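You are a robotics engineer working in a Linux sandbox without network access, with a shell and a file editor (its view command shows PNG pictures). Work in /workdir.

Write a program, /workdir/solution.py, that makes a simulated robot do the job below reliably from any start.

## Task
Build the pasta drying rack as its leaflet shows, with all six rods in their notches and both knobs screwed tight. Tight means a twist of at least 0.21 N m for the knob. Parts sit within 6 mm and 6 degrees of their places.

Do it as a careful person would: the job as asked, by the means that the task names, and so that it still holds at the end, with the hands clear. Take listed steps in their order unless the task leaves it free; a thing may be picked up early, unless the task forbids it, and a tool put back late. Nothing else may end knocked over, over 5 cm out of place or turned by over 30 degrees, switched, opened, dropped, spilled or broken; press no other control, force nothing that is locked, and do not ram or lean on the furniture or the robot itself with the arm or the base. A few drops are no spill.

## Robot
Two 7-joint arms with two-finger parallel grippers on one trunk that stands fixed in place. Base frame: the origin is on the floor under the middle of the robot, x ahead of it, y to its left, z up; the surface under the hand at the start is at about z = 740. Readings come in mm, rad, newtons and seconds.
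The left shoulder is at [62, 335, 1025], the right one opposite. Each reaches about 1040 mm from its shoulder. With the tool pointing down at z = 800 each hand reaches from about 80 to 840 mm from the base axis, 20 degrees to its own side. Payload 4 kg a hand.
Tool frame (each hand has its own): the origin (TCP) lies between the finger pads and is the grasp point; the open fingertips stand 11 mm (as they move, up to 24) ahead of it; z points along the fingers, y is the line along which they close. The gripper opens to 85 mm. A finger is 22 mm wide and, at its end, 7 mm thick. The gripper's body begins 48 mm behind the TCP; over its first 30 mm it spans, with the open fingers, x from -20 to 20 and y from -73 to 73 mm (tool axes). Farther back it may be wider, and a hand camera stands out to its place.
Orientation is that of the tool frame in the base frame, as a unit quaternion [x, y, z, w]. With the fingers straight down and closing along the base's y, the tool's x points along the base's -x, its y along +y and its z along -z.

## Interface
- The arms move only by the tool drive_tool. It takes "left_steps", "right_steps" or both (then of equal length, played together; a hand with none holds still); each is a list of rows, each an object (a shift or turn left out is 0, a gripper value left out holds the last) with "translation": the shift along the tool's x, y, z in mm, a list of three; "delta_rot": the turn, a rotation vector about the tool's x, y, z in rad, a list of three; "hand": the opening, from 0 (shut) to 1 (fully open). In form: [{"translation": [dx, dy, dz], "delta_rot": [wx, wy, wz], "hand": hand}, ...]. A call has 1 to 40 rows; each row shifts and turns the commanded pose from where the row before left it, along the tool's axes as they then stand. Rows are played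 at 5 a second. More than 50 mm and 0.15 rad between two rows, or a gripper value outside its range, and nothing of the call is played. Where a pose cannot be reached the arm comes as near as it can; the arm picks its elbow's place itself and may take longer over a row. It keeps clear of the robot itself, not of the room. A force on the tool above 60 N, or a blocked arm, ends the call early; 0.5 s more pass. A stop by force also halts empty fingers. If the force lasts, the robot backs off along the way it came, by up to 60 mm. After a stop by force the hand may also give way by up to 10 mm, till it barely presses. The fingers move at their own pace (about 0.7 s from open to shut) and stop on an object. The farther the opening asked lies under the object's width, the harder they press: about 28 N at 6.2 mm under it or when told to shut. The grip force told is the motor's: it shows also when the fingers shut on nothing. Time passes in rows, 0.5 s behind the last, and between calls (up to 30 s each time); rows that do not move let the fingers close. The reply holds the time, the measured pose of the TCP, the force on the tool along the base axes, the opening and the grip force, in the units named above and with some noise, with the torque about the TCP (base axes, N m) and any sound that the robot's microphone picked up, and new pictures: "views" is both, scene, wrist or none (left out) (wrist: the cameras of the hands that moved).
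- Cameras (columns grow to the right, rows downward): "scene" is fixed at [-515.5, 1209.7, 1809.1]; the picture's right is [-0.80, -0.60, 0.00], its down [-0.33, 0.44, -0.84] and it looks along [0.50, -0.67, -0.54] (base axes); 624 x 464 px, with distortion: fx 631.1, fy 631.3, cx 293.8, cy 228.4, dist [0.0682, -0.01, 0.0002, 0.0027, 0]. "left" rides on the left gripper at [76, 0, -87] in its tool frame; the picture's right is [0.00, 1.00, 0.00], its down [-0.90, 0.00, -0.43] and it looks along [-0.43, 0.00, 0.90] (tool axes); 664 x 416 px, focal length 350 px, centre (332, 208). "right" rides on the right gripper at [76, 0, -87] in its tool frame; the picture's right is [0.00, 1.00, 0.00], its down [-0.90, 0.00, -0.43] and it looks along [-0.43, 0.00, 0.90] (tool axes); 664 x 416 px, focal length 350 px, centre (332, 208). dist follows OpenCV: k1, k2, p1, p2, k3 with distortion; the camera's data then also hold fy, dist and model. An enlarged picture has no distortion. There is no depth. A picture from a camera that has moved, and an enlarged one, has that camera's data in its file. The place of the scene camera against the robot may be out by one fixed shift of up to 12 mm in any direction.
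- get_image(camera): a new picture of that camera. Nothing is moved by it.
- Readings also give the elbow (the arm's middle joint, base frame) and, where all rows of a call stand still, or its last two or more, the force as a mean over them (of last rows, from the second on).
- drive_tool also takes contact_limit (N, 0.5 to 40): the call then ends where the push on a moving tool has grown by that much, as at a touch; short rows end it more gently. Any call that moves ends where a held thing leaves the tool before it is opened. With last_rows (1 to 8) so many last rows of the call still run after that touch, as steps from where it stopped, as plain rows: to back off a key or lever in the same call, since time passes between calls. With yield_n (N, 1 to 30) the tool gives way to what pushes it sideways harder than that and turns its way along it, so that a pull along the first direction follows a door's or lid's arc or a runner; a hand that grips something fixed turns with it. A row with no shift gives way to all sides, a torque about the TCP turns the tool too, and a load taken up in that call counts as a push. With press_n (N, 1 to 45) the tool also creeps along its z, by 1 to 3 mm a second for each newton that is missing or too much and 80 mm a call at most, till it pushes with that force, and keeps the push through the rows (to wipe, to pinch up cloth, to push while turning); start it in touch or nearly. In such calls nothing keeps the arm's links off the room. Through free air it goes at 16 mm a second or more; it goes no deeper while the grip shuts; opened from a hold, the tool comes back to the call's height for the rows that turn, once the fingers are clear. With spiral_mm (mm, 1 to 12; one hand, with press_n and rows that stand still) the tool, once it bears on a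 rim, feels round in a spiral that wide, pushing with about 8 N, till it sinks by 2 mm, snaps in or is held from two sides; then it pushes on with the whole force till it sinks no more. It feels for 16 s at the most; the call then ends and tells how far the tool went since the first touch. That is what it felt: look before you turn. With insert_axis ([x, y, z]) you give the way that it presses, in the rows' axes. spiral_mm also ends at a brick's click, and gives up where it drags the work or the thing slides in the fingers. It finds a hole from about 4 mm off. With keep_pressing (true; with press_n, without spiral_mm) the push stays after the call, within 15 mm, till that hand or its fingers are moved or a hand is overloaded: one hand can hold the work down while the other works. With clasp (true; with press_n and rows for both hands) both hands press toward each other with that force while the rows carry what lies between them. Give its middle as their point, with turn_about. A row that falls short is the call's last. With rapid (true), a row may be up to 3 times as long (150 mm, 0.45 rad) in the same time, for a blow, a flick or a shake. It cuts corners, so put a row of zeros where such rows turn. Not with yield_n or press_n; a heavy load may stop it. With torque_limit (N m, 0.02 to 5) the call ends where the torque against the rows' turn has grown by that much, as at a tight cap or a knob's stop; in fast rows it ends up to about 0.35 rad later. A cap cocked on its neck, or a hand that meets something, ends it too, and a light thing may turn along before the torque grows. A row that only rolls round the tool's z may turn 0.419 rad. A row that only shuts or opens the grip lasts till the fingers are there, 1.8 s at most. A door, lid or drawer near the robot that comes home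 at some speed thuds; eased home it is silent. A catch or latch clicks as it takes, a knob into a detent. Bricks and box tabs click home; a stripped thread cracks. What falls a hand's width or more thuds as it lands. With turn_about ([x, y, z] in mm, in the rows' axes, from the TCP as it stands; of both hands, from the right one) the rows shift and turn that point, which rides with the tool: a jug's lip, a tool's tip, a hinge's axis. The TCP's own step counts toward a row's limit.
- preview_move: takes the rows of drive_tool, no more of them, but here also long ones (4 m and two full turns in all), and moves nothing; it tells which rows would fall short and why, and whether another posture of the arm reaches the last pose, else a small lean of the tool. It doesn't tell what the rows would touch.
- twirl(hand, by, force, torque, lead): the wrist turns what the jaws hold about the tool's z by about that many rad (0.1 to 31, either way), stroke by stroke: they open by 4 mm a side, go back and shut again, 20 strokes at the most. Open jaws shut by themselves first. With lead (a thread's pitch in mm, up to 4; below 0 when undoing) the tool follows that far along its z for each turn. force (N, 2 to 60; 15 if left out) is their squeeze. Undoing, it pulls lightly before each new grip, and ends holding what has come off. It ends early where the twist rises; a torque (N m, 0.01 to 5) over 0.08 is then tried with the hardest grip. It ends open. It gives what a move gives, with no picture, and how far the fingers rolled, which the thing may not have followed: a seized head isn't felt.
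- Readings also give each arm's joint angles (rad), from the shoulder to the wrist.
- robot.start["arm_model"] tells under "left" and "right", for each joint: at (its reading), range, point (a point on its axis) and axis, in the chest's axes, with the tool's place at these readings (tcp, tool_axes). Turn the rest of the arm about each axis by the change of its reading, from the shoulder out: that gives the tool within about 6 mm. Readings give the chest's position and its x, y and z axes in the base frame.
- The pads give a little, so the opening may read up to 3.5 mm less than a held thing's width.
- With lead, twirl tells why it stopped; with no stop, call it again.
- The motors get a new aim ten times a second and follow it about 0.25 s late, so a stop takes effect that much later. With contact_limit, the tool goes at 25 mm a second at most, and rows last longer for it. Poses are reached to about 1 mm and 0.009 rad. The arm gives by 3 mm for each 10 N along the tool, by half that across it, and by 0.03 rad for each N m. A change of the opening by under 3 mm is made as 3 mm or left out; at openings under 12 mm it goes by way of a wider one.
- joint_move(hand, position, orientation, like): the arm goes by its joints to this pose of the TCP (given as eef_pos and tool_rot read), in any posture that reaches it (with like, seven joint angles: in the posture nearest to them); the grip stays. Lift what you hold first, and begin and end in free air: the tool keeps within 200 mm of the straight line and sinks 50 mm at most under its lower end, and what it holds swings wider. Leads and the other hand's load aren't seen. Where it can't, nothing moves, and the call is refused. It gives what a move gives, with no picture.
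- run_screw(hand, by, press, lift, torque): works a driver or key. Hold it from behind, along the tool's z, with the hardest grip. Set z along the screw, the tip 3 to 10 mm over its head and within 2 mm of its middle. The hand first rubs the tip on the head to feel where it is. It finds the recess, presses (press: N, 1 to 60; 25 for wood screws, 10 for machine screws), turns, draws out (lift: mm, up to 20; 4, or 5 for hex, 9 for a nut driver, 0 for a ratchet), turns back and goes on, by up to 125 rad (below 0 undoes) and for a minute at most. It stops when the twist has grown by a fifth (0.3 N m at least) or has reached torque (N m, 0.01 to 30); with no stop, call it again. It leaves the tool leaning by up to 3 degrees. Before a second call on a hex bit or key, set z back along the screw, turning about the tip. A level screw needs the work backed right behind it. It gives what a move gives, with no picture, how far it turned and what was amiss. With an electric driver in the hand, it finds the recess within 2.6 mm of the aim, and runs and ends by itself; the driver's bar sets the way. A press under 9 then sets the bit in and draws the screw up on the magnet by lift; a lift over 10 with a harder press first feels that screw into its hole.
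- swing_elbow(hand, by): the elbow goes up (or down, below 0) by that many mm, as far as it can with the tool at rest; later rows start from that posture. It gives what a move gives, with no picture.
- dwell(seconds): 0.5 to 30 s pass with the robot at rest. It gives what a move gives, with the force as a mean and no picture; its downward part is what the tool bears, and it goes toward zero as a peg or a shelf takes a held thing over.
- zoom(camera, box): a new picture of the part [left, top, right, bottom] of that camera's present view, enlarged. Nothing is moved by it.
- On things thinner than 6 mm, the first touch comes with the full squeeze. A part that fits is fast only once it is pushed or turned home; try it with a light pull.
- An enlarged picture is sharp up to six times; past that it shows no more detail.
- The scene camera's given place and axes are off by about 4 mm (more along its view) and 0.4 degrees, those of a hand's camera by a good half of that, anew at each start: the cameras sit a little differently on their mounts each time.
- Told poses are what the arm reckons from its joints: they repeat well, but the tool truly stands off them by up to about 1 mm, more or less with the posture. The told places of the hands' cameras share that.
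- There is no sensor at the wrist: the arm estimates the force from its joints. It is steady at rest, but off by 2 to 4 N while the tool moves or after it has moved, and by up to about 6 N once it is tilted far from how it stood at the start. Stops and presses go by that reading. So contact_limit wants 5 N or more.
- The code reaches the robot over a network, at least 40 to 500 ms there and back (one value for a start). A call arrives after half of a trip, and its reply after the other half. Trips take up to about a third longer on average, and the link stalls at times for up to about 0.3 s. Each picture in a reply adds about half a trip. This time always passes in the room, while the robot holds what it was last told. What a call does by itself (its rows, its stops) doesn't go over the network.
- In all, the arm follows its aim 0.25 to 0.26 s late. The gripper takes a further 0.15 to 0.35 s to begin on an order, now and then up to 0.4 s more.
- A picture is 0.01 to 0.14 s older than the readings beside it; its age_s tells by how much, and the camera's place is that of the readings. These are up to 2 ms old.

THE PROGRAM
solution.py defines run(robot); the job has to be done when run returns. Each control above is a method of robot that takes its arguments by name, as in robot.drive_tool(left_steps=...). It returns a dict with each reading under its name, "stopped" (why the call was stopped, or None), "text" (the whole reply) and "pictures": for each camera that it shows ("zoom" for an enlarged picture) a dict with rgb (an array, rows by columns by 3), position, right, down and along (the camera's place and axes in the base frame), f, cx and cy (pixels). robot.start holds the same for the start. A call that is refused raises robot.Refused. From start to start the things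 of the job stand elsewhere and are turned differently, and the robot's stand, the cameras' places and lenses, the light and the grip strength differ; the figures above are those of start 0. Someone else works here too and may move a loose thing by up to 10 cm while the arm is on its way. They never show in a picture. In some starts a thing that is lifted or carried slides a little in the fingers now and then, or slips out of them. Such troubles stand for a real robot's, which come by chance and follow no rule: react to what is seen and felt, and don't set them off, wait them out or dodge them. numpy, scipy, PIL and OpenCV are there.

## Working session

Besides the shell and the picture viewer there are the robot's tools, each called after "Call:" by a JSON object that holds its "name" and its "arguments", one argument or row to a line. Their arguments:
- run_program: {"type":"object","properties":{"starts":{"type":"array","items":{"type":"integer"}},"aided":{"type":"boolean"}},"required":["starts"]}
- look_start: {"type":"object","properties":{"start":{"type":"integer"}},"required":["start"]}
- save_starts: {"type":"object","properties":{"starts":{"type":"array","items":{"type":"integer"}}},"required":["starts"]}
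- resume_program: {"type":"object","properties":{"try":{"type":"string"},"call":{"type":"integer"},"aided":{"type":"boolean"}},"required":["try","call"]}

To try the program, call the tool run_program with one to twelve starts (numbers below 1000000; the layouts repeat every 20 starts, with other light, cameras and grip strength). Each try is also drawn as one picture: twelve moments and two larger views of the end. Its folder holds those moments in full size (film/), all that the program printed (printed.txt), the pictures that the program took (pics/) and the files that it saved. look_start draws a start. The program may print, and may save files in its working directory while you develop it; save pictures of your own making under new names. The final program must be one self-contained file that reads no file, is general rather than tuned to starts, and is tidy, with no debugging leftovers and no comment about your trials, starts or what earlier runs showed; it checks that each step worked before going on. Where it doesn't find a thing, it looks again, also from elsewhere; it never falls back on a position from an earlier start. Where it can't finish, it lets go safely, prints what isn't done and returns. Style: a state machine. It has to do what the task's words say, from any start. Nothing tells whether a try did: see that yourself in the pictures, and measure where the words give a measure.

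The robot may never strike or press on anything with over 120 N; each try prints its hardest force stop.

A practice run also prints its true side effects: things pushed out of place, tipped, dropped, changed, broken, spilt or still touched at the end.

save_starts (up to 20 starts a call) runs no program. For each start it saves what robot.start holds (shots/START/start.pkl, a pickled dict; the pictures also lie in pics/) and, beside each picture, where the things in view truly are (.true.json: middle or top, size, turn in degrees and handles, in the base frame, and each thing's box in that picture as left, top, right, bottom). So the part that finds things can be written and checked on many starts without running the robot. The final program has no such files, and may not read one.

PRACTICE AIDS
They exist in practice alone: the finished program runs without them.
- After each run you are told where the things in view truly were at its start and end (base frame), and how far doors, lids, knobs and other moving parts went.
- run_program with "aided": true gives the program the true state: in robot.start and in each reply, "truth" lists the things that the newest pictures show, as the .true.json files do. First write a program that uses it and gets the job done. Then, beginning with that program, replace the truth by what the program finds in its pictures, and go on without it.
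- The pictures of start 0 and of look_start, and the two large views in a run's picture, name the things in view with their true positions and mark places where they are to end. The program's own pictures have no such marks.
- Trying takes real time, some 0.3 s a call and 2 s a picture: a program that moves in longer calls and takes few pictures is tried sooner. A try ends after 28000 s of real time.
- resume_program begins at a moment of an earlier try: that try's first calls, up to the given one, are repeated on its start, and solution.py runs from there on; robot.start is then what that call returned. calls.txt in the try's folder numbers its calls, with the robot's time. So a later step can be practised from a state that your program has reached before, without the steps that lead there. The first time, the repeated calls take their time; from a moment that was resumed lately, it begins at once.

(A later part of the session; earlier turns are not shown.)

```bash
cd /workdir; cut -c1-240 runs/020_start49/log.txt | grep -v 'creep\|jump' | sed -n '78,200p'; cat runs/020_start49/printed.txt | head
```

```text
 312.5    fit post* [29] [-30.2, -0.0, -3.8] [90.1, -0.1, -128.9] d [0.02 -1.73 -0.39 0.68 -0.01 -0.00] sup 0.97 len 150
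 312.5    fit base [28, 29] [399.9, 82.2, 793.7] [14.2, 0.0, 0.0] d [0.01 -0.29 -0.05 0.08 -0.02 -0.06] sup 0.96 len 738
 313.8 STATE insert call 164
 323.3   descended [[0.12, -0.2, -0.71]] dt 9.5
 325.1    STOP left stopped in row 6 (left hand): the force on the tool changed by as much as was asked; the commanded pose now lies on the row's line, as far along as th
 325.1   guarded left left [-0.7  0.4 35. ] F [-1.2 -0.7 -1.7]
 326.2    fit post* [30] [-29.4, -0.1, -5.3] [90.1, -0.1, -129.7] d [-0.06 -0.04 -0.00 -0.05 -0.02 0.01] sup 0.94 len 120
 326.2    fit post* [30] [-29.6, -0.1, -5.1] [90.1, -0.1, -130.0] d [-0.03 -0.26 0.00 -0.42 0.00 0.00] sup 0.94 len 120
 326.2    fit post* [30] [-29.3, -0.1, -5.4] [90.1, -0.1, -130.4] d [-0.02 0.10 0.00 -0.79 0.02 0.00] sup 0.94 len 120
 349.0    >> left the left tool went since the first touch: [-3.3, 2.8, -0.5]
 350.2    fit post* [31] [-29.4, -0.1, -5.3] [90.1, -0.1, -129.6] d [-0.01 0.01 -0.00 0.01 -0.02 0.00] sup 0.86 len 62
 350.2    fit post* [31] [-29.0, -0.1, -5.7] [90.1, -0.1, -129.3] d [-0.06 0.59 0.00 0.33 -0.05 0.01] sup 0.89 len 70
 350.2    fit post* [31] [-28.2, -0.1, -6.7] [90.1, -0.1, -131.0] d [-0.01 1.86 -0.00 -1.30 -0.07 0.00] sup 0.91 len 70
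 354.4 STATE check call 184
 358.3    best post [32, 33] [284.6, 56.1, 869.2] [-167.4, 0.3, 0.0] d [0.34 0.63 -0.00 0.13 0.22 -1.36] sup 0.84 len 438
 358.3    fit base [32, 33] [397.6, 83.0, 793.4] [13.3, -0.1, 0.1] d [-2.01 1.41 -0.34 0.13 -0.20 -0.91] sup 0.86 len 946
 358.3 ## misfit check post [4.5 1.7] [281.7  58.6 868.5] ([285.0, 55.0, 870.0], -166.0, 0)
 358.3 STATE choose call 189
 358.3    best post [] [281.6, 58.5, 879.5] [11.7, -0.5, -179.9] d [0.00 0.00 0.00 -0.00 -0.00 0.00] sup 0.00 len 0
 358.3 ## CHOOSE: no loose post is in sight
 358.3 STATE recover call 189
 361.5 STATE survey call 191
 430.7    best base [34, 35, 36, 37, 38, 39, 40, 41, 42] [397.4, 81.4, 794.2] [13.3, 0.3, -0.0] d [-0.55 -1.52 0.81 -0.15 0.41 -0.08] sup 0.64 len 10054
 430.7    best base [34, 35, 36, 37, 38, 39, 40, 41, 42] [397.4, 81.4, 794.2] [13.3, 0.2, -0.0] d [0.92 -1.17 0.17 -0.03 0.24 -0.24] sup 0.64 len 9947
 430.7    best base [34, 35, 36, 37, 38, 39, 40, 41, 42] [437.3, 91.2, 794.6] [13.3, -0.1, -0.3] d [-7.94 -1.03 0.58 -0.34 -0.07 -0.22] sup 0.38 len 9290
 430.7    best base [34, 35, 36, 37, 38, 39, 40, 41, 42] [310.6, -476.5, 792.2] [89.5, -0.3, -0.3] d [-4.27 -3.61 -1.84 -0.25 -0.29 1.00] sup 0.18 len 3609
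 430.7    best base [34, 35, 36, 37, 38, 39, 40, 41, 42] [667.7, 401.8, 799.8] [90.3, 0.3, -0.0] d [-2.19 -13.69 5.80 -0.04 0.28 0.30] sup 0.25 len 5825
 430.7    best board [34, 35, 36, 37, 38, 39, 40, 41, 42] [397.2, -206.2, 749.4] [-0.4, 0.2, 0.4] d [1.24 -2.25 -0.63 0.36 0.16 -0.40] sup 0.64 len 8502
 430.7    best board [34, 35, 36, 37, 38, 39, 40, 41, 42] [417.6, 405.2, 748.2] [0.3, -0.2, -0.2] d [1.65 -0.82 -1.80 -0.20 -0.23 0.29] sup 0.60 len 12353
 430.7    best post [34, 35, 36, 37, 38, 39, 40, 41, 42] [509.6, 107.7, 869.2] [12.5, -0.2, 0.0] d [-0.21 -0.42 -0.94 -0.43 -0.52 -0.64] sup 0.78 len 1510
 430.7    best rod [34, 35, 36, 37, 38, 39, 40, 41, 42] [405.3, -204.7, 766.9] [179.5, -2.4, 90.1] d [-0.40 2.81 0.89 0.40 0.02 -0.57] sup 0.83 len 2860
 430.7    best rod [34, 35, 36, 37, 38, 39, 40, 41, 42] [442.2, -204.8, 767.1] [179.5, -4.4, 90.1] d [-0.13 2.57 1.14 0.37 0.00 -0.14] sup 0.80 len 2880
 430.7    best rod [34, 35, 36, 37, 38, 39, 40, 41, 42] [368.4, -204.6, 766.7] [179.6, 12.1, 90.1] d [-1.05 2.06 1.16 -0.45 -0.17 0.36] sup 0.84 len 2893
 430.7    best rod [34, 35, 36, 37, 38, 39, 40, 41, 42] [294.5, -203.6, 766.2] [179.6, -4.8, 90.2] d [-0.45 3.14 1.43 0.51 0.15 -0.80] sup 0.79 len 2027
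 430.7    best rod [34, 35, 36, 37, 38, 39, 40, 41, 42] [257.2, -204.7, 764.0] [179.8, 6.4, 90.7] d [-0.40 0.58 -0.09 1.34 0.43 -0.87] sup 0.79 len 1916
 430.7    best keeper [34, 35, 36, 37, 38, 39, 40, 41, 42] [486.2, -206.6, 763.4] [-0.5, -5.9, 0.2] d [0.43 0.88 1.88 -0.23 -2.45 0.04] sup 0.77 len 4482
 430.7    best arm [34, 35, 36, 37, 38, 39, 40, 41, 42] [457.9, 547.4, 756.5] [72.8, 10.4, -3.0] d [0.27 0.83 -1.02 -0.41 0.39 -0.17] sup 0.75 len 5375
 430.7    best rod [34, 35, 36, 37, 38, 39, 40, 41, 42] [331.5, -203.9, 766.8] [179.6, -3.0, 90.1] d [-0.42 2.31 0.60 0.27 0.02 0.13] sup 0.83 len 2551
 430.7    best keeper [34, 35, 36, 37, 38, 39, 40, 41, 42] [531.3, -206.9, 763.6] [-0.5, -8.2, 0.2] d [0.23 0.87 1.58 -0.04 0.03 0.06] sup 0.73 len 4012
 430.7    best arm [34, 35, 36, 37, 38, 39, 40, 41, 42] [447.8, 435.3, 759.7] [-89.7, 0.3, -0.1] d [0.15 -1.02 -1.35 0.01 0.88 0.22] sup 0.77 len 6899
 430.7    best post [34, 35, 36, 37, 38, 39, 40, 41, 42] [285.7, 55.0, 870.3] [13.5, -0.6, -0.0] d [-0.15 -0.16 -0.47 -0.00 -0.82 0.29] sup 0.75 len 1201
 430.7 FOUND 3s 1 built; 2 trays; base [397.4, 81.4, 794.2] [13.3, 0.3, -0.0]
 430.7       knob [255.6, 499.5, 762.9] [0.0, 0.0, 0.0] err 3
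 430.7       knob [295.1, 249.1, 749.8] [0.0, 0.0, 0.0] err 6
 430.7       rod [368.4, -204.6, 766.7] [179.6, 12.1, 90.1] err 4
 430.7       rod [331.5, -203.9, 766.8] [179.6, -3.0, 90.1] err 4
 430.7       rod [405.3, -204.7, 766.9] [179.5, -2.4, 90.1] err 4
 430.7       rod [442.2, -204.8, 767.1] [179.5, -4.4, 90.1] err 4
 430.7       rod [257.2, -204.7, 764.0] [179.8, 6.4, 90.7] err 2
 430.7       rod [294.5, -203.6, 766.2] [179.6, -4.8, 90.2] err 4
 430.7       notched arm [447.8, 435.3, 759.7] [-89.7, 0.3, -0.1] err 2
 430.7       notched arm [457.9, 547.4, 756.5] [72.8, 10.4, -3.0] err 3
 430.7       keeper strip [486.2, -206.6, 763.4] [-0.5, -5.9, 0.2] err 2
 430.7       post [285.7, 55.0, 870.3] [13.5, -0.6, -0.0] err 1
 430.7       keeper strip [531.3, -206.9, 763.6] [-0.5, -8.2, 0.2] err 3
 430.7 STATE choose call 227
 430.7    best post [] [285.6, 54.9, 881.3] [-166.5, 0.6, -180.0] d [0.00 0.00 0.00 0.00 0.00 0.00] sup 0.00 len 0
 430.7 ## CHOOSE: no loose post is in sight
 430.7 STATE recover call 227
 448.8 STATE survey call 229
 514.0    best base [43, 44, 45, 46, 47, 48, 49, 50, 51] [397.4, 80.8, 793.6] [13.3, 0.2, 0.0] d [-0.20 -0.62 -0.62 0.03 -0.10 0.02] sup 0.65 len 8873
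 514.0    best base [43, 44, 45, 46, 47, 48, 49, 50, 51] [397.4, 80.7, 793.6] [13.3, 0.2, 0.0] d [0.76 -1.85 -0.45 0.05 0.16 -0.25] sup 0.64 len 8728
 514.0    best base [43, 44, 45, 46, 47, 48, 49, 50, 51] [445.5, 92.0, 793.5] [13.2, 0.2, 0.1] d [0.22 -2.11 -0.54 0.05 0.25 -0.29] sup 0.34 len 9917
 514.0    best base [43, 44, 45, 46, 47, 48, 49, 50, 51] [667.4, 402.4, 800.7] [90.2, -0.1, 0.8] d [0.41 -7.42 6.66 0.79 -0.08 0.21] sup 0.31 len 5902
 514.0    best base [43, 44, 45, 46, 47, 48, 49, 50, 51] [311.1, -473.8, 796.3] [89.7, 0.0, 0.2] d [-3.46 -3.43 2.27 0.22 0.05 2.67] sup 0.19 len 4020
 514.0    best board [43, 44, 45, 46, 47, 48, 49, 50, 51] [397.3, -206.3, 749.1] [-0.5, 0.0, 0.1] d [1.32 -2.28 -0.87 0.13 0.01 -0.50] sup 0.58 len 9416
 514.0    best board [43, 44, 45, 46, 47, 48, 49, 50, 51] [417.6, 405.1, 748.3] [0.3, -0.2, 0.0] d [1.61 -0.88 -1.72 0.02 -0.25 0.32] sup 0.55 len 10905
 514.0    best post [43, 44, 45, 46, 47, 48, 49, 50, 51] [509.6, 108.3, 869.1] [11.9, -0.2, 0.4] d [0.26 0.74 -0.61 -0.12 -0.42 -1.20] sup 0.68 len 1889
 514.0    best rod [43, 44, 45, 46, 47, 48, 49, 50, 51] [368.4, -205.3, 765.2] [179.8, 12.0, 90.7] d [0.27 -1.45 -0.70 0.55 0.21 0.07] sup 0.81 len 2559
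 514.0    best rod [43, 44, 45, 46, 47, 48, 49, 50, 51] [331.4, -204.9, 765.1] [179.6, -2.6, 90.4] d [0.03 -1.67 -0.95 0.27 -0.00 -0.41] sup 0.79 len 2324
 514.0    best rod [43, 44, 45, 46, 47, 48, 49, 50, 51] [405.5, -205.1, 765.7] [179.6, -2.5, 90.4] d [-0.24 -1.19 -0.41 0.32 0.09 0.14] sup 0.79 len 2892
 514.0    best rod [43, 44, 45, 46, 47, 48, 49, 50, 51] [442.5, -205.2, 765.9] [179.6, -4.1, 90.5] d [-0.34 -1.11 -0.44 0.37 0.08 -0.28] sup 0.77 len 2958
 514.0    best rod [43, 44, 45, 46, 47, 48, 49, 50, 51] [257.1, -204.8, 764.1] [179.8, 6.1, 90.3] d [0.11 0.13 -0.12 -0.34 0.03 0.29] sup 0.88 len 1837
 514.0    best rod [43, 44, 45, 46, 47, 48, 49, 50, 51] [294.1, -204.6, 764.1] [179.7, -5.4, 90.4] d [0.27 -2.16 -0.96 0.26 0.10 0.57] sup 0.81 len 2106
 514.0    best arm [43, 44, 45, 46, 47, 48, 49, 50, 51] [447.4, 435.3, 760.1] [-89.7, 0.3, -0.1] d [0.03 -0.42 0.39 -0.02 -0.00 -0.02] sup 0.72 len 6842
 514.0    best arm [43, 44, 45, 46, 47, 48, 49, 50, 51] [458.2, 546.9, 757.0] [72.7, 10.3, -3.3] d [-0.48 -0.44 0.40 -0.24 -0.13 -0.10] sup 0.74 len 4812
 514.0    best keeper [43, 44, 45, 46, 47, 48, 49, 50, 51] [486.4, -206.9, 762.8] [-0.4, -5.2, -0.1] d [0.14 -0.29 -0.63 -0.30 0.74 0.12] sup 0.75 len 4804
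 514.0    best keeper [43, 44, 45, 46, 47, 48, 49, 50, 51] [531.8, -207.2, 763.6] [-0.4, -9.4, -0.2] d [0.45 -0.26 0.01 -0.44 -1.23 0.06] sup 0.72 len 4374
 514.0    best post [43, 44, 45, 46, 47, 48, 49, 50, 51] [284.7, 54.1, 869.5] [13.3, -0.1, -0.2] d [-0.99 -0.03 -0.41 -0.24 -0.29 -0.01] sup 0.76 len 836
 514.0 FOUND 3s 1 built; 2 trays; base [397.4, 80.8, 793.6] [13.3, 0.2, 0.0]
 514.0       knob [255.6, 499.5, 762.9] [0.0, 0.0, 0.0] err 3
 514.0       knob [295.1, 249.1, 749.8] [0.0, 0.0, 0.0] err 6
 514.0       rod [257.1, -204.8, 764.1] [179.8, 6.1, 90.3] err 2
 514.0       rod [294.1, -204.6, 764.1] [179.7, -5.4, 90.4] err 2
 514.0       rod [368.4, -205.3, 765.2] [179.8, 12.0, 90.7] err 3
 514.0       rod [405.5, -205.1, 765.7] [179.6, -2.5, 90.4] err 3
 514.0       rod [331.4, -204.9, 765.1] [179.6, -2.6, 90.4] err 3
 514.0       rod [442.5, -205.2, 765.9] [179.6, -4.1, 90.5] err 4
 514.0       notched arm [458.2, 546.9, 757.0] [72.7, 10.3, -3.3] err 2
 514.0       post [284.7, 54.1, 869.5] [13.3, -0.1, -0.2] err 1
 514.0       keeper strip [486.4, -206.9, 762.8] [-0.4, -5.2, -0.1] err 2
 514.0       notched arm [447.4, 435.3, 760.1] [-89.7, 0.3, -0.1] err 2
 514.0       keeper strip [531.8, -207.2, 763.6] [-0.4, -9.4, -0.2] err 3
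 514.0 STATE choose call 264
 514.0    best post [] [284.7, 54.2, 880.5] [-166.7, 0.1, -179.8] d [0.00 0.00 0.00 -0.00 0.00 0.00] sup 0.00 len 0
 514.0 ## CHOOSE: no loose post is in sight
 514.0 STATE recover call 264
 529.4 STATE survey call 266
 591.9    best base [52, 53, 54, 55, 56, 57, 58, 59, 60] [397.3, 81.3, 794.1] [13.2, 0.2, -0.4] d [0.10 0.50 0.55 -0.39 0.04 -0.08] sup 0.64 len 8724
 591.9    best base [52, 53, 54, 55, 56, 57, 58, 59, 60] [397.4, 81.2, 794.0] [13.2, 0.3, -0.3] d [-1.08 -1.40 0.04 -0.31 0.28 -0.34] sup 0.63 len 8929
 591.9    best base [52, 53, 54, 55, 56, 57, 58, 59, 60] [437.2, 91.0, 794.5] [13.2, 0.1, -0.6] d [-8.06 -1.18 0.53 -0.60 0.14 -0.26] sup 0.36 len 10032
 591.9    best base [52, 53, 54, 55, 56, 57, 58, 59, 60] [310.5, -466.9, 795.5] [89.7, -0.1, 0.2] d [3.11 -0.49 1.46 0.22 -0.10 -0.30] sup 0.19 len 4172
 591.9    best base [52, 53, 54, 55, 56, 57, 58, 59, 60] [662.0, 405.0, 800.8] [90.3, -0.2, 0.9] d [-0.96 -2.00 6.85 0.88 -0.25 0.25] sup 0.23 len 7562
 591.9    best board [52, 53, 54, 55, 56, 57, 58, 59, 60] [397.5, -206.4, 749.0] [-0.5, 0.4, 0.5] d [1.49 -2.39 -1.05 0.52 0.36 -0.48] sup 0.60 len 8314
 591.9    best board [52, 53, 54, 55, 56, 57, 58, 59, 60] [411.8, 404.9, 748.2] [0.3, -0.0, -0.2] d [-4.15 0.95 -1.83 -0.16 -0.02 0.32] sup 0.50 len 12622
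 591.9    best post [52, 53, 54, 55, 56, 57, 58, 59, 60] [509.7, 107.9, 868.9] [12.2, -0.2, 0.2] d [0.08 -0.52 -1.23 0.14 -0.42 -0.82] sup 0.72 len 1951
 591.9    best rod [52, 53, 54, 55, 56, 57, 58, 59, 60] [257.0, -204.9, 763.7] [179.6, 6.3, 90.1] d [0.11 -0.41 -0.10 -0.22 -0.17 -0.19] sup 0.83 len 1837
 591.9    best rod [52, 53, 54, 55, 56, 57, 58, 59, 60] [294.0, -204.9, 763.7] [179.6, -5.3, 90.4] d [0.00 -0.37 -0.26 -0.05 -0.03 -0.09] sup 0.83 len 1998
 591.9    best rod [52, 53, 54, 55, 56, 57, 58, 59, 60] [368.4, -205.5, 764.3] [179.8, 11.7, 90.6] d [0.21 -0.92 -0.24 -0.12 -0.03 0.34] sup 0.85 len 2436
 591.9    best rod [52, 53, 54, 55, 56, 57, 58, 59, 60] [405.5, -205.8, 764.7] [179.5, -2.6, 90.4] d [-0.09 -1.06 -0.65 -0.05 -0.11 0.16] sup 0.79 len 2577
 591.9    best rod [52, 53, 54, 55, 56, 57, 58, 59, 60] [331.3, -205.1, 764.5] [179.7, -2.2, 90.5] d [0.11 -0.60 -0.22 0.16 0.06 -0.39] sup 0.86 len 2081
 591.9    best rod [52, 53, 54, 55, 56, 57, 58, 59, 60] [442.6, -205.9, 764.9] [179.5, -3.4, 90.3] d [-0.18 -1.03 -0.69 -0.11 -0.14 -0.75] sup 0.78 len 2614
 591.9    best arm [52, 53, 54, 55, 56, 57, 58, 59, 60] [458.2, 546.9, 756.9] [72.6, 10.4, -3.2] d [0.04 -0.03 -0.16 0.07 0.11 -0.02] sup 0.71 len 5991
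 591.9    best keeper [52, 53, 54, 55, 56, 57, 58, 59, 60] [486.4, -207.1, 762.5] [-0.5, -5.0, 0.3] d [0.02 -0.15 -0.36 0.32 0.12 -0.15] sup 0.75 len 4503
 591.9    best arm [52, 53, 54, 55, 56, 57, 58, 59, 60] [448.2, 435.1, 760.0] [-89.7, -0.3, -0.0] d [0.22 0.78 -0.13 0.12 -0.63 -0.03] sup 0.74 len 7187
 591.9    best keeper [52, 53, 54, 55, 56, 57, 58, 59, 60] [531.8, -207.3, 763.1] [-0.6, -9.6, 0.3] d [-0.03 -0.16 -0.52 0.49 -0.17 -0.19] sup 0.72 len 4022
 591.9    best post [52, 53, 54, 55, 56, 57, 58, 59, 60] [286.0, 54.7, 871.1] [13.0, -0.6, -0.2] d [0.28 -0.93 0.53 0.18 -0.79 -0.15] sup 0.76 len 950
 591.9 FOUND 3s 1 built; 2 trays; base [397.3, 81.3, 794.1] [13.2, 0.2, -0.4]
 591.9       knob [255.6, 499.5, 762.9] [0.0, 0.0, 0.0] err 3
 591.9       knob [295.1, 249.1, 749.8] [0.0, 0.0, 0.0] err 6
 591.9       rod [331.3, -205.1, 764.5] [179.7, -2.2, 90.5] err 2
 591.9       rod [368.4, -205.5, 764.3] [179.8, 11.7, 90.6] err 2
 591.9       rod [294.0, -204.9, 763.7] [179.6, -5.3, 90.4] err 2
358 CHOOSE: no loose post is in sight
431 CHOOSE: no loose post is in sight
514 CHOOSE: no loose post is in sight
592 CHOOSE: no loose post is in sight
616 Not done: post (1), notched arm (2), rod (6), keeper strip (2), knob (2)
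```

```bash
cd /workdir; cat runs/020_start50/printed.txt; cut -c1-200 runs/020_start50/log.txt | grep -v 'creep' | awk '$1>150' | grep -v 'best \(rod\|board\|keeper\)' | head -130
```

```text
193 PICK: the post slipped out of the left hand
337 ALIGN: the base is not where it was
339 LAY_DOWN: a pose is out of the left arm's reach
342 LAY_DOWN: a pose is out of the left arm's reach
344 LAY_DOWN: a pose is out of the left arm's reach
346 LAY_DOWN: a pose is out of the left arm's reach
357 Not done: post (2), notched arm (2), rod (6), keeper strip (2), knob (2)
 167.0   jump right [588.2, -86.1, 1150.0] [102.9, -14.0, 145.7] dq 0.01 dt 2.7
 169.7   jump right [491.4, -328.5, 1425.0] [81.9, -11.0, 126.8] dq 0.01 dt 2.7
 172.1   jump left [520.4, 516.3, 1073.5] [149.9, 2.8, 176.0] dq 0.01 dt 2.4
 174.4   jump left [413.4, 434.6, 847.2] [-177.3, -40.0, 179.8] dq 0.02 dt 2.3
 178.2    best post [16, 17] [437.7, 435.8, 763.0] [92.7, 0.1, 89.6] d [0.08 0.20 -2.34 -0.35 0.18 -0.29] sup 0.95 len 513
 178.2    fit post [16, 17] [441.0, 373.6, 763.0] [92.5, 0.1, 89.9] d [0.00 0.07 -1.92 -0.01 -0.07 -0.65] sup 0.93 len 652
 178.2    fit arm [16, 17] [437.9, 503.7, 761.1] [-87.6, -1.4, 0.1] d [0.29 -1.97 1.02 0.05 -0.53 -0.20] sup 0.88 len 882
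 178.2 STATE pick call 69
 186.5   descended [[0.07, 0.76, 0.0]] dt 6.1
 188.4   guarded left left [-0.1  0.3  0.2] F [-1.9  1.1 -1.2]
 193.4    STOP left stopped in row 4 (left hand): the held thing left the tool; the commanded pose is now the measured one
 193.4 ## PICK: the post slipped out of the left hand
 193.4 STATE recover call 82
 198.3 STATE survey call 86
 200.7   jump left [515.0, 516.1, 1072.8] [149.6, 3.1, 176.4] dq 0.01 dt 2.4
 203.0   jump left [438.9, 535.6, 1424.9] [119.7, 1.4, 126.1] dq 0.02 dt 2.3
 208.6   jump right [496.9, -255.2, 1104.3] [4.4, -21.6, 175.9] dq 0.07 dt 5.6
 210.8   jump right [446.3, -261.1, 1086.5] [-15.0, -22.5, 180.0] dq 0.14 dt 2.2
 214.9   jump right [326.3, -111.1, 1086.5] [-15.0, -22.5, 180.0] dq 0.13 dt 2.9
 219.9   jump right [467.9, -156.6, 1122.1] [-28.2, -16.4, -170.6] dq 0.05 dt 3.9
 224.5   jump right [491.5, -328.5, 1425.1] [-60.9, -33.8, -135.0] dq 0.01 dt 4.6
 226.6   jump left [572.6, 272.5, 1187.0] [51.4, -23.8, 163.1] dq 0.01 dt 2.1
 228.2   jump left [553.0, 141.0, 1090.6] [15.0, -22.2, 180.0] dq 0.01 dt 1.6
 235.2   jump left [363.0, 131.0, 1090.6] [15.0, -22.2, 180.0] dq 0.14 dt 4.2
 239.9   jump left [358.8, 269.5, 1073.8] [-0.3, -12.1, 178.0] dq 0.02 dt 3.5
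 243.2   jump left [323.4, 381.6, 1090.6] [-15.0, -22.2, 180.0] dq 0.12 dt 3.3
 247.1   jump left [321.8, 581.3, 1090.6] [-0.0, -22.2, 180.0] dq 0.11 dt 2.8
 250.3   jump left [434.8, 511.6, 1078.8] [-16.4, -31.8, -177.0] dq 0.13 dt 2.0
 251.4    best base [18, 19, 20, 21, 22, 23, 24] [437.2, 166.2, 795.0] [87.1, 0.4, 0.4] d [-0.96 -0.46 1.73 0.41 0.39 -0.64] sup 0.55 len 8071
 251.4    best base [18, 19, 20, 21, 22, 23, 24] [437.2, 166.2, 794.8] [87.1, 0.4, 0.3] d [2.26 0.16 0.75 0.34 0.41 0.10] sup 0.55 len 9181
 251.4    best base [18, 19, 20, 21, 22, 23, 24] [437.3, 125.1, 794.9] [87.4, 0.4, 0.0] d [3.30 -2.12 0.88 0.01 0.39 0.37] sup 0.28 len 9271
 251.4    best base [18, 19, 20, 21, 22, 23, 24] [438.4, 197.6, 794.3] [87.2, -0.8, -0.1] d [-10.32 -1.45 0.33 -0.12 -0.76 0.17] sup 0.32 len 8895
 251.4    best base [18, 19, 20, 21, 22, 23, 24] [659.1, 474.9, 792.6] [92.7, 0.1, -0.2] d [-1.09 -1.08 -1.44 -0.20 0.09 2.74] sup 0.39 len 3862
 251.4    best post [18, 19, 20, 21, 22, 23, 24] [441.9, 372.3, 763.0] [92.7, 0.0, 89.9] d [-1.30 -0.08 0.89 -0.04 0.23 0.14] sup 0.74 len 3286
 251.4    best arm [18, 19, 20, 21, 22, 23, 24] [438.7, 502.8, 760.4] [-87.3, -1.3, 0.1] d [0.89 0.73 -0.69 0.00 0.13 0.29] sup 0.71 len 5696
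 251.4    best arm [18, 19, 20, 21, 22, 23, 24] [360.7, 591.4, 758.5] [-84.2, -1.7, 0.2] d [1.06 -0.70 0.04 0.25 0.98 -0.15] sup 0.80 len 2901
 251.4    best post [18, 19, 20, 21, 22, 23, 24] [431.2, 54.8, 873.2] [87.1, -1.3, 0.1] d [2.90 0.86 1.38 -0.30 -1.72 0.07] sup 0.14 len 1561
 251.4    best post [18, 19, 20, 21, 22, 23, 24] [444.3, 281.9, 867.8] [88.2, -0.4, 0.8] d [0.33 -0.69 -2.24 0.36 -0.84 1.10] sup 0.19 len 1529
 251.4 FOUND 94s 0 built; 2 trays; base [437.2, 166.2, 795.0] [87.1, 0.4, 0.4]
 251.4       knob [271.6, 509.8, 760.0] [0.0, 0.0, 0.0] err 2
 251.4       knob [292.5, 319.5, 751.3] [0.0, 0.0, 0.0] err 4
 251.4       rod [270.2, -152.4, 768.9] [179.6, -0.5, 89.7] err 5
 251.4       rod [306.8, -152.4, 768.8] [179.7, -2.4, 90.0] err 5
 251.4       rod [343.7, -152.6, 768.6] [179.7, 2.2, 90.4] err 5
 251.4       rod [380.5, -152.9, 766.6] [179.5, -2.9, 91.4] err 3
 251.4       post [441.9, 372.3, 763.0] [92.7, 0.0, 89.9] err 2
 251.4       rod [417.5, -152.7, 766.8] [179.9, 15.5, 91.5] err 3
 251.4       keeper strip [543.9, -153.3, 761.1] [-0.3, 0.5, -0.0] err 2
 251.4       rod [454.3, -153.5, 768.9] [179.6, 5.6, 91.2] err 5
 251.4       post [439.3, 435.2, 762.8] [92.5, 0.3, 89.6] err 2
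 251.4       keeper strip [497.7, -154.1, 764.4] [-0.1, 1.7, 0.7] err 1
 251.4       notched arm [438.7, 502.8, 760.4] [-87.3, -1.3, 0.1] err 1
 251.4       notched arm [480.1, 790.3, 964.6] [90.6, 72.0, 0.3] err 309
 251.4 STATE choose call 115
 251.4 STATE approach call 115 post left tilt 39/49 [439.3, 435.2, 762.8] [92.5, 0.3, 89.6] -> [431.9, 51.9, 871.9] [87.1, 0.4, 0.4]
 286.9   jump left [435.2, 505.8, 1023.8] [37.1, -4.2, 151.1] dq 0.02 dt 3.6
 290.2   jump left [429.9, 483.7, 939.9] [85.3, 28.5, 177.6] dq 0.02 dt 3.3
 293.6   jump left [415.9, 461.8, 883.5] [134.4, -0.2, -147.6] dq 0.01 dt 3.4
 297.1   jump left [422.4, 435.9, 894.4] [-177.6, -39.6, -179.7] dq 0.01 dt 3.5
 298.2   jump left [412.6, 434.1, 847.0] [-177.7, -39.6, -179.7] dq 0.02 dt 1.1
 302.1    best post [25, 26] [438.2, 436.1, 763.4] [92.5, 0.3, 89.7] d [1.00 0.59 -1.02 0.02 -0.07 -0.01] sup 0.95 len 510
 302.1    fit post [25, 26] [441.1, 373.4, 763.5] [92.4, 0.4, 89.9] d [1.16 0.57 -0.78 0.03 -0.29 -0.36] sup 0.92 len 648
 302.1    fit arm [25, 26] [438.0, 503.5, 760.8] [-87.7, -1.6, 0.2] d [-0.73 -0.67 0.43 0.15 -0.39 -0.35] sup 0.89 len 963
 302.1 STATE pick call 126
 310.4   descended [[0.09, 0.2, -0.4]] dt 6.3
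 312.3   guarded left left [-0.9  0.3 -0.6] F [-2.6  1.  -0.7]
 318.6    fit post* [27] [-30.0, 0.4, -6.3] [90.1, -0.2, -129.9] d [0.38 0.04 -0.34 0.10 -0.05 -0.04] sup 0.87 len 180
 318.6    fit post* [27] [-30.8, 0.1, -7.4] [90.1, -0.1, -128.8] d [0.09 0.41 0.98 1.12 -0.15 -0.01] sup 0.96 len 151
 318.6    fit post* [27] [-31.7, 0.1, -7.2] [90.1, -0.1, -127.8] d [0.09 -0.37 1.50 2.14 -0.13 -0.01] sup 0.98 len 152
 318.6 STATE align call 141
 324.5   jump left [445.9, 410.8, 914.3] [8.9, -9.5, -122.8] dq 0.00 dt 5.9
 331.4   jump left [418.2, 52.2, 904.3] [177.8, 50.7, -179.2] dq 0.05 dt 6.9
 333.3    fit post* [28] [-30.3, -0.1, -7.1] [90.5, 0.2, -128.8] d [-0.21 -0.01 -0.58 -0.01 -0.46 0.02] sup 0.45 len 151
 333.3    fit post* [28] [-27.7, 0.2, -5.1] [89.6, -0.5, -130.5] d [0.08 0.05 -3.87 -1.66 0.70 -0.01] sup 0.50 len 158
 333.3    fit post* [28] [-9.7, -0.2, -12.4] [90.2, 0.1, -151.8] d [-0.30 17.06 -13.26 -23.01 -0.19 0.05] sup 0.80 len 164
 333.3    fit base [28] [433.5, 168.0, 795.0] [86.0, 0.4, 0.3] d [1.61 3.78 0.05 -0.07 -0.01 -1.12] sup 0.88 len 413
 336.8    fit post* [29] [-10.1, -0.2, -13.1] [90.2, 0.1, -152.0] d [-0.06 -0.07 0.76 -0.19 -0.02 0.01] sup 0.83 len 166
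 336.8    fit post* [29] [-9.0, -0.2, -13.4] [90.2, 0.1, -153.2] d [-0.03 1.15 0.55 -1.31 -0.01 0.00] sup 0.84 len 163
 336.8    fit post* [29] [-5.8, -0.1, -14.5] [90.2, 0.1, -155.6] d [0.02 4.43 0.03 -3.80 0.02 0.01] sup 0.84 len 168
 336.8    fit base [28, 29] [432.6, 168.1, 795.5] [86.0, 0.4, 0.3] d [0.08 0.92 0.45 -0.07 0.00 0.03] sup 0.44 len 925
 336.8 ## ALIGN: the base is not where it was
 336.8 STATE recover call 149
 339.4 STATE lay_down call 151
 339.4 ## LAY_DOWN: a pose is out of the left arm's reach
 339.4 STATE recover call 151
 341.7 STATE lay_down call 153
 341.7 ## LAY_DOWN: a pose is out of the left arm's reach
 341.7 STATE recover call 153
 344.0 STATE lay_down call 155
 344.0 ## LAY_DOWN: a pose is out of the left arm's reach
 344.0 STATE recover call 155
 346.3 STATE lay_down call 157
 346.3 ## LAY_DOWN: a pose is out of the left arm's reach
 346.3 STATE finish call 157
 347.5    STOP left stopped in row 3 (left hand): the force on the tool changed by as much as was asked; the commanded pose now lies on the row's line, as far along as th
 347.5   guarded left left [ -0.2   0.  175.2] F [ 3.5 -0.1  1. ]
 352.8   jump left [503.1, 143.2, 1063.6] [-153.0, 29.0, -168.3] dq 0.03 dt 1.4
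 355.3   jump left [498.6, 478.8, 1350.8] [-75.0, 9.0, -132.9] dq 0.06 dt 2.5
 356.6   jump left [438.9, 535.6, 1424.8] [-62.3, 1.3, -126.1] dq 0.04 dt 1.3
 356.6 ## Not done: post (2), notched arm (2), rod (6), keeper strip (2), knob (2)
```

View /workdir/runs/020_start50/film.png

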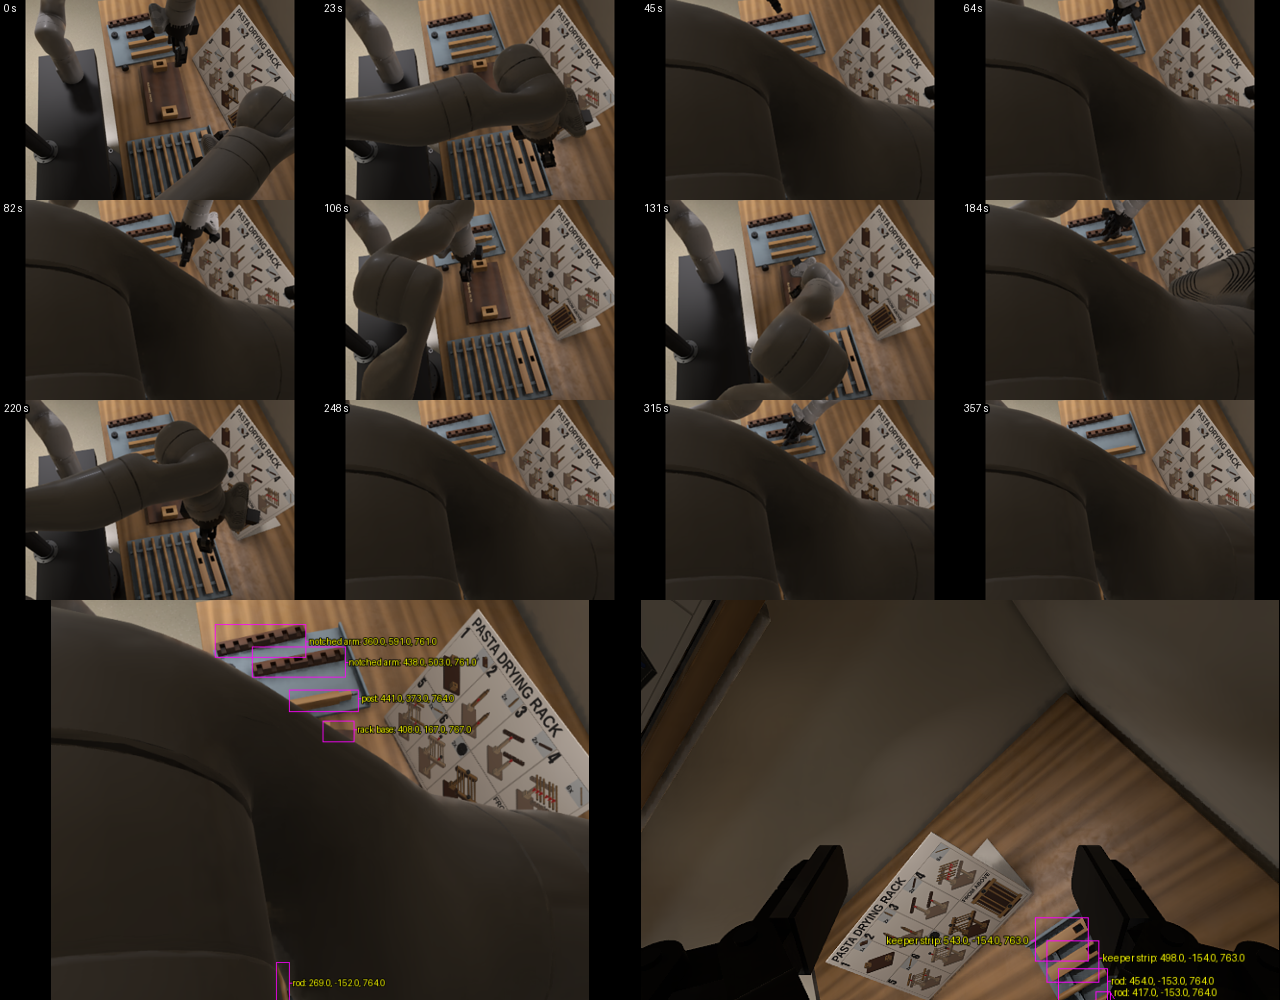

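```bash
cd /workdir; cat dev/ov.py; export OMP_NUM_THREADS=1; python3 dev/ov.py 020_start50 2 1 27 28 29; sed -n '138,160p' runs/020_start50/calls.txt | cut -c1-260
```

```text
# usage: ov.py run cols scale n1 n2 ...  -> dev/m1.png with the fits drawn
import glob
for f in sorted(glob.glob('dev/p[1-6]_*.py'))+['dev/dbg.py']: exec(open(f).read())
sys.path.insert(0,'dev'); from mont import mont
run=sys.argv[1]; run=run if '/' in run else glob.glob('runs/'+run+'*')[0]
F=loadfits(run); ims=[]; ns=[int(a) for a in sys.argv[4:]]
for n in ns:
    v=loadview(run,n); items=[(SH[f[1]],v.tool@f[4] if f[7] else f[4]) for f in F if n in f[0] and f[1] in SH][-4:]
    ims.append(overlay(v,items,scale=float(sys.argv[3])))
mont(ims,'dev/m1.png',int(sys.argv[2]),1,ns)
138 315.8 s dwell
139 317.5 s drive_tool
140 318.6 s dwell
141 318.7 s get_image
142 324.5 s joint_move
143 331.4 s joint_move
144 332.2 s drive_tool
145 333.3 s dwell
146 333.5 s get_image
147 335.6 s drive_tool
148 336.8 s dwell
149 336.9 s get_image
150 338.3 s dwell
151 339.4 s dwell
152 340.6 s dwell
153 341.7 s dwell
154 342.9 s dwell
155 344.0 s dwell
156 345.2 s dwell
157 346.3 s dwell
158 347.5 s drive_tool
159 348.7 s dwell
160 349.8 s drive_tool
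```

View /workdir/dev/m1.png

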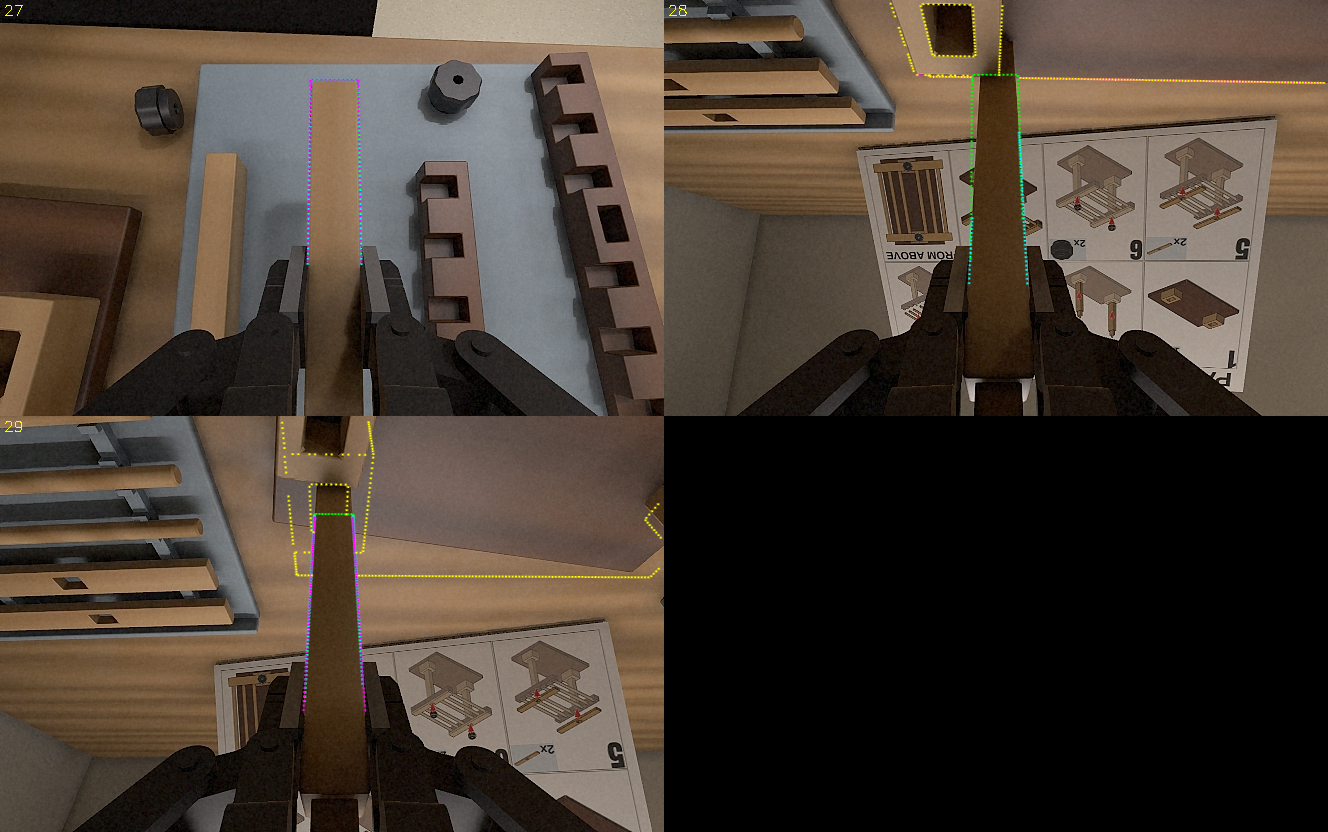

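```bash
cd /workdir; for s in 48 51 52 53 54 55; do echo "== $s"; cat runs/020_start$s/printed.txt; echo "inserts: $(grep -c 'STATE insert' runs/020_start$s/log.txt) descents: $(grep -c 'descended' runs/020_start$s/log.txt) picks: $(grep -c 'STATE pick' runs/020_start$s/log.txt) spirals: $(grep -c 'first touch\|it sank' runs/020_start$s/log.txt)"; grep '## misfit' runs/020_start$s/log.txt | grep -v review | awk '{printf "%s %s %s %s| ", $5,$6,$7,$8}' | cut -c1-700; echo; done
```

```text
== 48
1937 The rack is built and both knobs are tight.
inserts: 14 descents: 29 picks: 15 spirals: 1
post [2. 0.6] [498.3| post [0.8 2. ]| notched arm [0.7 1.2]| notched arm [0.3 0.2]| rod [0.4 0.2] [406.2| rod [1. 0.1] [381.5| rod [1.8 0.2] [367.4| rod [0.3 0.5] [420.3| rod [0.3 0.2] [352.5| rod [0.7 0.1] [435.3| keeper strip [0.4 0.3]| keeper strip [1.2 1.6]| knob [0.9 1. ]| knob [0.8 0.9] [497.| 

== 51
968 CHOOSE: no keeper strip can be gripped so that it reaches its place
1995 The rack is built and both knobs are tight.
inserts: 14 descents: 31 picks: 17 spirals: 2
post [1. 1.3] [504.7| post [0.8 1.1] [279.7| notched arm [0.6 0.5]| notched arm [0.8 0.8]| rod [0.5 0.4] [386.2| rod [1. 0.4] [399.1| rod [2.6 0.6] [408.| rod [1.5 0.1] [379.2| rod [0.6 0.2] [370.6| rod [3.1 0.1] [416.6| keeper strip [0.7 0.4]| keeper strip [0.5 1.2]| knob [0.6 0.7] [504.2| knob [1. 0.1] [280.2| 

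== 52
349 PICK: the notched arm can't be made out in the hand
1853 The rack is built and both knobs are tight.
inserts: 14 descents: 31 picks: 17 spirals: 1
post [2.5 1. ]| post [1.8 0.1] [426.3| notched arm [1. 0.6]| notched arm [0.2 0.5]| rod [0.9 0.4] [441.3| rod [0.4 0.6] [385.7| rod [0.4 0.5] [353.3| rod [1. 0.6] [474.8| rod [0.8 0.1] [319.| rod [0.7 0.5] [509.| keeper strip [0.6 0.8]| keeper strip [0.4 0.9]| knob [2.5 0.3] [400.| knob [0.9 0.1] [426.9| 

== 53
258 CHECK: the base is not where it was
1838 The rack is built and both knobs are tight.
inserts: 14 descents: 29 picks: 15 spirals: 1
post [1. 0.4] [444.4| notched arm [0.6 0.3]| notched arm [0.5 0.6]| rod [0.8 0.1] [429.6| rod [5.3 0.8] [379.1| rod [1.3 0.2] [376.8| rod [1.1 0.5] [460.9| rod [0.5 0.2] [345.5| rod [0.8 0.2] [314.7| rod [0.8 0.4] [493.4| keeper strip [0.3 1.| keeper strip [0.6 1.| knob [1.6 0.5] [362.8| knob [1.2 0.9] [442.9| 

== 54
1033 PICK: the keeper strip slipped out of the left hand
1945 The rack is built and both knobs are tight.
inserts: 15 descents: 35 picks: 16 spirals: 2
post [3.5 1.3] [493.8| post [2.3 1.6] [264.5| notched arm [1.3 0.9]| notched arm [0.9 1.1]| rod [5.1 0.4] [380.6| rod [1.4 0.1] [380.8| rod [1.5 0.3] [378.7| rod [3.9 0.4] [377.9| rod [1.2 0.2] [377.| rod [2.6 0.3] [381.3| rod [2.1 0.2] [376.4| keeper strip [1.5 0.8]| keeper strip [5.9 3.9]| keeper strip [7.3 3.8]| keeper strip [1.9 1.3]| knob [1.1 0.7] [263.6| knob [1.7 0.3] [493.8| 

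== 55
841 CHOOSE: no keeper strip can be gripped so that it reaches its place
1608 The rack is built and both knobs are tight.
inserts: 14 descents: 29 picks: 14 spirals: 1
post [0.4 0.6] [284.3| post [1.6 1.2] [505.| notched arm [0.4 0.7]| notched arm [0.8 0.7]| rod [2.6 0.2] [389.5| rod [0.2 0.2] [401.9| rod [2.1 0.3] [378.4| rod [1.9 0.7] [412.5| rod [2.6 0.5] [369.| rod [0.9 0.3] [420.9| keeper strip [1. 1.1]| keeper strip [0.8 1.2]| knob [1.2 0.2] [504.5| knob [1.4 0.5] [283.8| 
```

```bash
cd /workdir; f(){ t=$(grep "$2" runs/020_start$1/log.txt | head -1 | awk '{print $1}'); cut -c1-190 runs/020_start$1/log.txt | grep -v 'creep\|jump' | awk -v t=$t -v a=$3 -v b=$4 '$1>=t-a && $1<=t+b'; }; f 53 'CHECK: the base' 45 1; echo; f 52 "can't be made" 10 40
```

```text
 227.5    fit post* [19] [-30.5, 0.2, -6.8] [90.0, -0.3, -128.4] d [-0.03 -0.10 -0.18 -0.10 0.07 0.00] sup 0.80 len 151
 227.5    fit post* [19] [-23.1, 0.1, 1.3] [89.9, -0.3, -127.1] d [-0.01 -1.85 -10.99 1.16 0.11 0.01] sup 0.95 len 174
 227.5    fit post* [19] [-24.7, 0.1, 4.7] [89.9, -0.3, -125.4] d [-0.01 -5.54 -11.84 2.93 0.11 0.00] sup 0.98 len 167
 227.5    fit base [19] [403.1, 86.5, 793.9] [69.7, 0.1, 0.0] d [0.09 1.15 0.01 -0.03 -0.01 -0.20] sup 0.90 len 413
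 230.6    fit post* [20] [-23.0, 0.2, 1.4] [89.9, -0.3, -127.2] d [0.01 -0.06 -0.17 -0.02 -0.02 0.00] sup 0.89 len 174
 230.6    fit post* [20] [-23.5, 0.1, 3.0] [90.0, -0.2, -126.6] d [-0.06 -1.61 -0.68 0.52 -0.07 0.02] sup 0.91 len 174
 230.6    fit post* [20] [-27.5, -0.1, 8.3] [90.0, -0.2, -122.2] d [-0.19 -8.25 -0.67 4.98 -0.13 0.03] sup 0.95 len 166
 230.6    fit base [19, 20] [403.0, 86.6, 793.9] [69.7, 0.1, -0.0] d [-0.02 0.14 0.00 -0.04 -0.01 0.03] sup 0.92 len 723
 232.0 STATE insert call 94
 234.8   descended [[-0.13, 0.24, -0.03]] dt 2.8
 237.6    STOP left stopped in row 11 (left hand): the force on the tool changed by as much as was asked; the commanded pose now lies on the row's line, as far along as t
 237.6   guarded left left [-0.3 -0.1 22.4] F [-1.9  0.1 -0.5]
 238.8    fit post* [21] [-23.0, 0.2, 1.5] [89.9, -0.3, -127.3] d [0.01 -0.10 -0.00 -0.09 0.08 -0.00] sup 0.87 len 123
 238.8    fit post* [21] [-23.7, 0.1, 2.4] [89.9, -0.3, -127.7] d [-0.02 -1.28 -0.00 -0.57 0.06 0.00] sup 0.90 len 114
 238.8    fit post* [21] [-26.5, 0.1, 6.2] [89.9, -0.3, -124.1] d [-0.05 -5.91 -0.04 3.04 0.05 0.01] sup 0.92 len 116
 247.8    STOP left stopped in row 1 (left hand): it sank and bears again, or is held from two sides; the commanded pose is now the measured one
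 249.2    fit post* [22] [-23.1, 0.2, 1.6] [89.9, -0.3, -127.3] d [0.03 -0.09 -0.00 -0.08 0.02 -0.00] sup 0.83 len 86
 249.2    fit post* [22] [-23.9, 0.2, 2.7] [89.9, -0.3, -128.2] d [0.01 -1.46 -0.00 -0.93 0.01 -0.00] sup 0.92 len 77
 249.2    fit post* [22] [-26.0, 0.1, 5.4] [89.9, -0.3, -126.0] d [-0.02 -4.86 -0.00 1.25 -0.00 0.00] sup 0.92 len 78
 254.2 STATE check call 105
 258.3    best post [23, 24] [362.8, -21.1, 870.0] [69.4, 0.0, 0.5] d [1.26 -2.36 -1.01 3.90 0.18 -0.18] sup 0.81 len 508
 258.3    fit base [23, 24] [403.0, 86.6, 793.9] [69.7, 0.1, -0.0] d [0.00 0.00 0.00 0.00 0.00 0.00] sup 0.00 len 0
 258.3 ## CHECK: the base is not where it was
 258.3 STATE recover call 110

 341.1   descended [[0.61, 0.05, 0.06]] dt 2.8
 342.9   guarded left left [-0.5 -0.   0.1] F [ 1.8 -0.5  2. ]
 349.3    fit arm* [35] [-1.6, -0.2, 15.8] [90.1, -0.4, 179.8] d [-0.20 -1.84 -0.04 0.07 -0.03 -0.16] sup 0.29 len 316
 349.3    fit arm* [35] [-3.0, -0.2, 17.4] [90.0, -0.4, 179.1] d [-0.16 -3.25 -1.69 -0.64 -0.04 -0.03] sup 0.31 len 325
 349.3    fit arm* [35] [-4.5, -0.3, 19.2] [89.9, -0.4, 178.0] d [-0.26 -4.73 -3.45 -1.74 -0.06 0.07] sup 0.32 len 330
 349.3 ## PICK: the notched arm can't be made out in the hand
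 349.3 STATE recover call 188
 351.7 STATE lay_down call 190
 354.2    fit arm* [36] [-1.3, -0.0, 15.4] [90.1, -0.0, -179.9] d [-0.03 -1.33 -0.11 0.08 0.01 -0.08] sup 0.30 len 321
 354.2    fit arm* [36] [-3.0, -0.0, 17.4] [90.0, -0.0, 179.2] d [-0.03 -3.02 -2.12 -0.78 0.01 0.04] sup 0.32 len 325
 354.2    fit arm* [36] [-4.1, -0.1, 18.7] [90.0, 0.0, 178.4] d [-0.13 -4.06 -3.44 -1.60 -0.04 0.03] sup 0.32 len 330
 365.6    STOP left stopped in row 8 (left hand): the force on the tool changed by as much as was asked; the commanded pose now lies on the row's line, as far along as th
 365.6   guarded left left [ 1.3 -0.9  4.6] F [ 0.7 -1.1  0.7]
 369.4 STATE choose call 198
 369.4 STATE survey call 198
```

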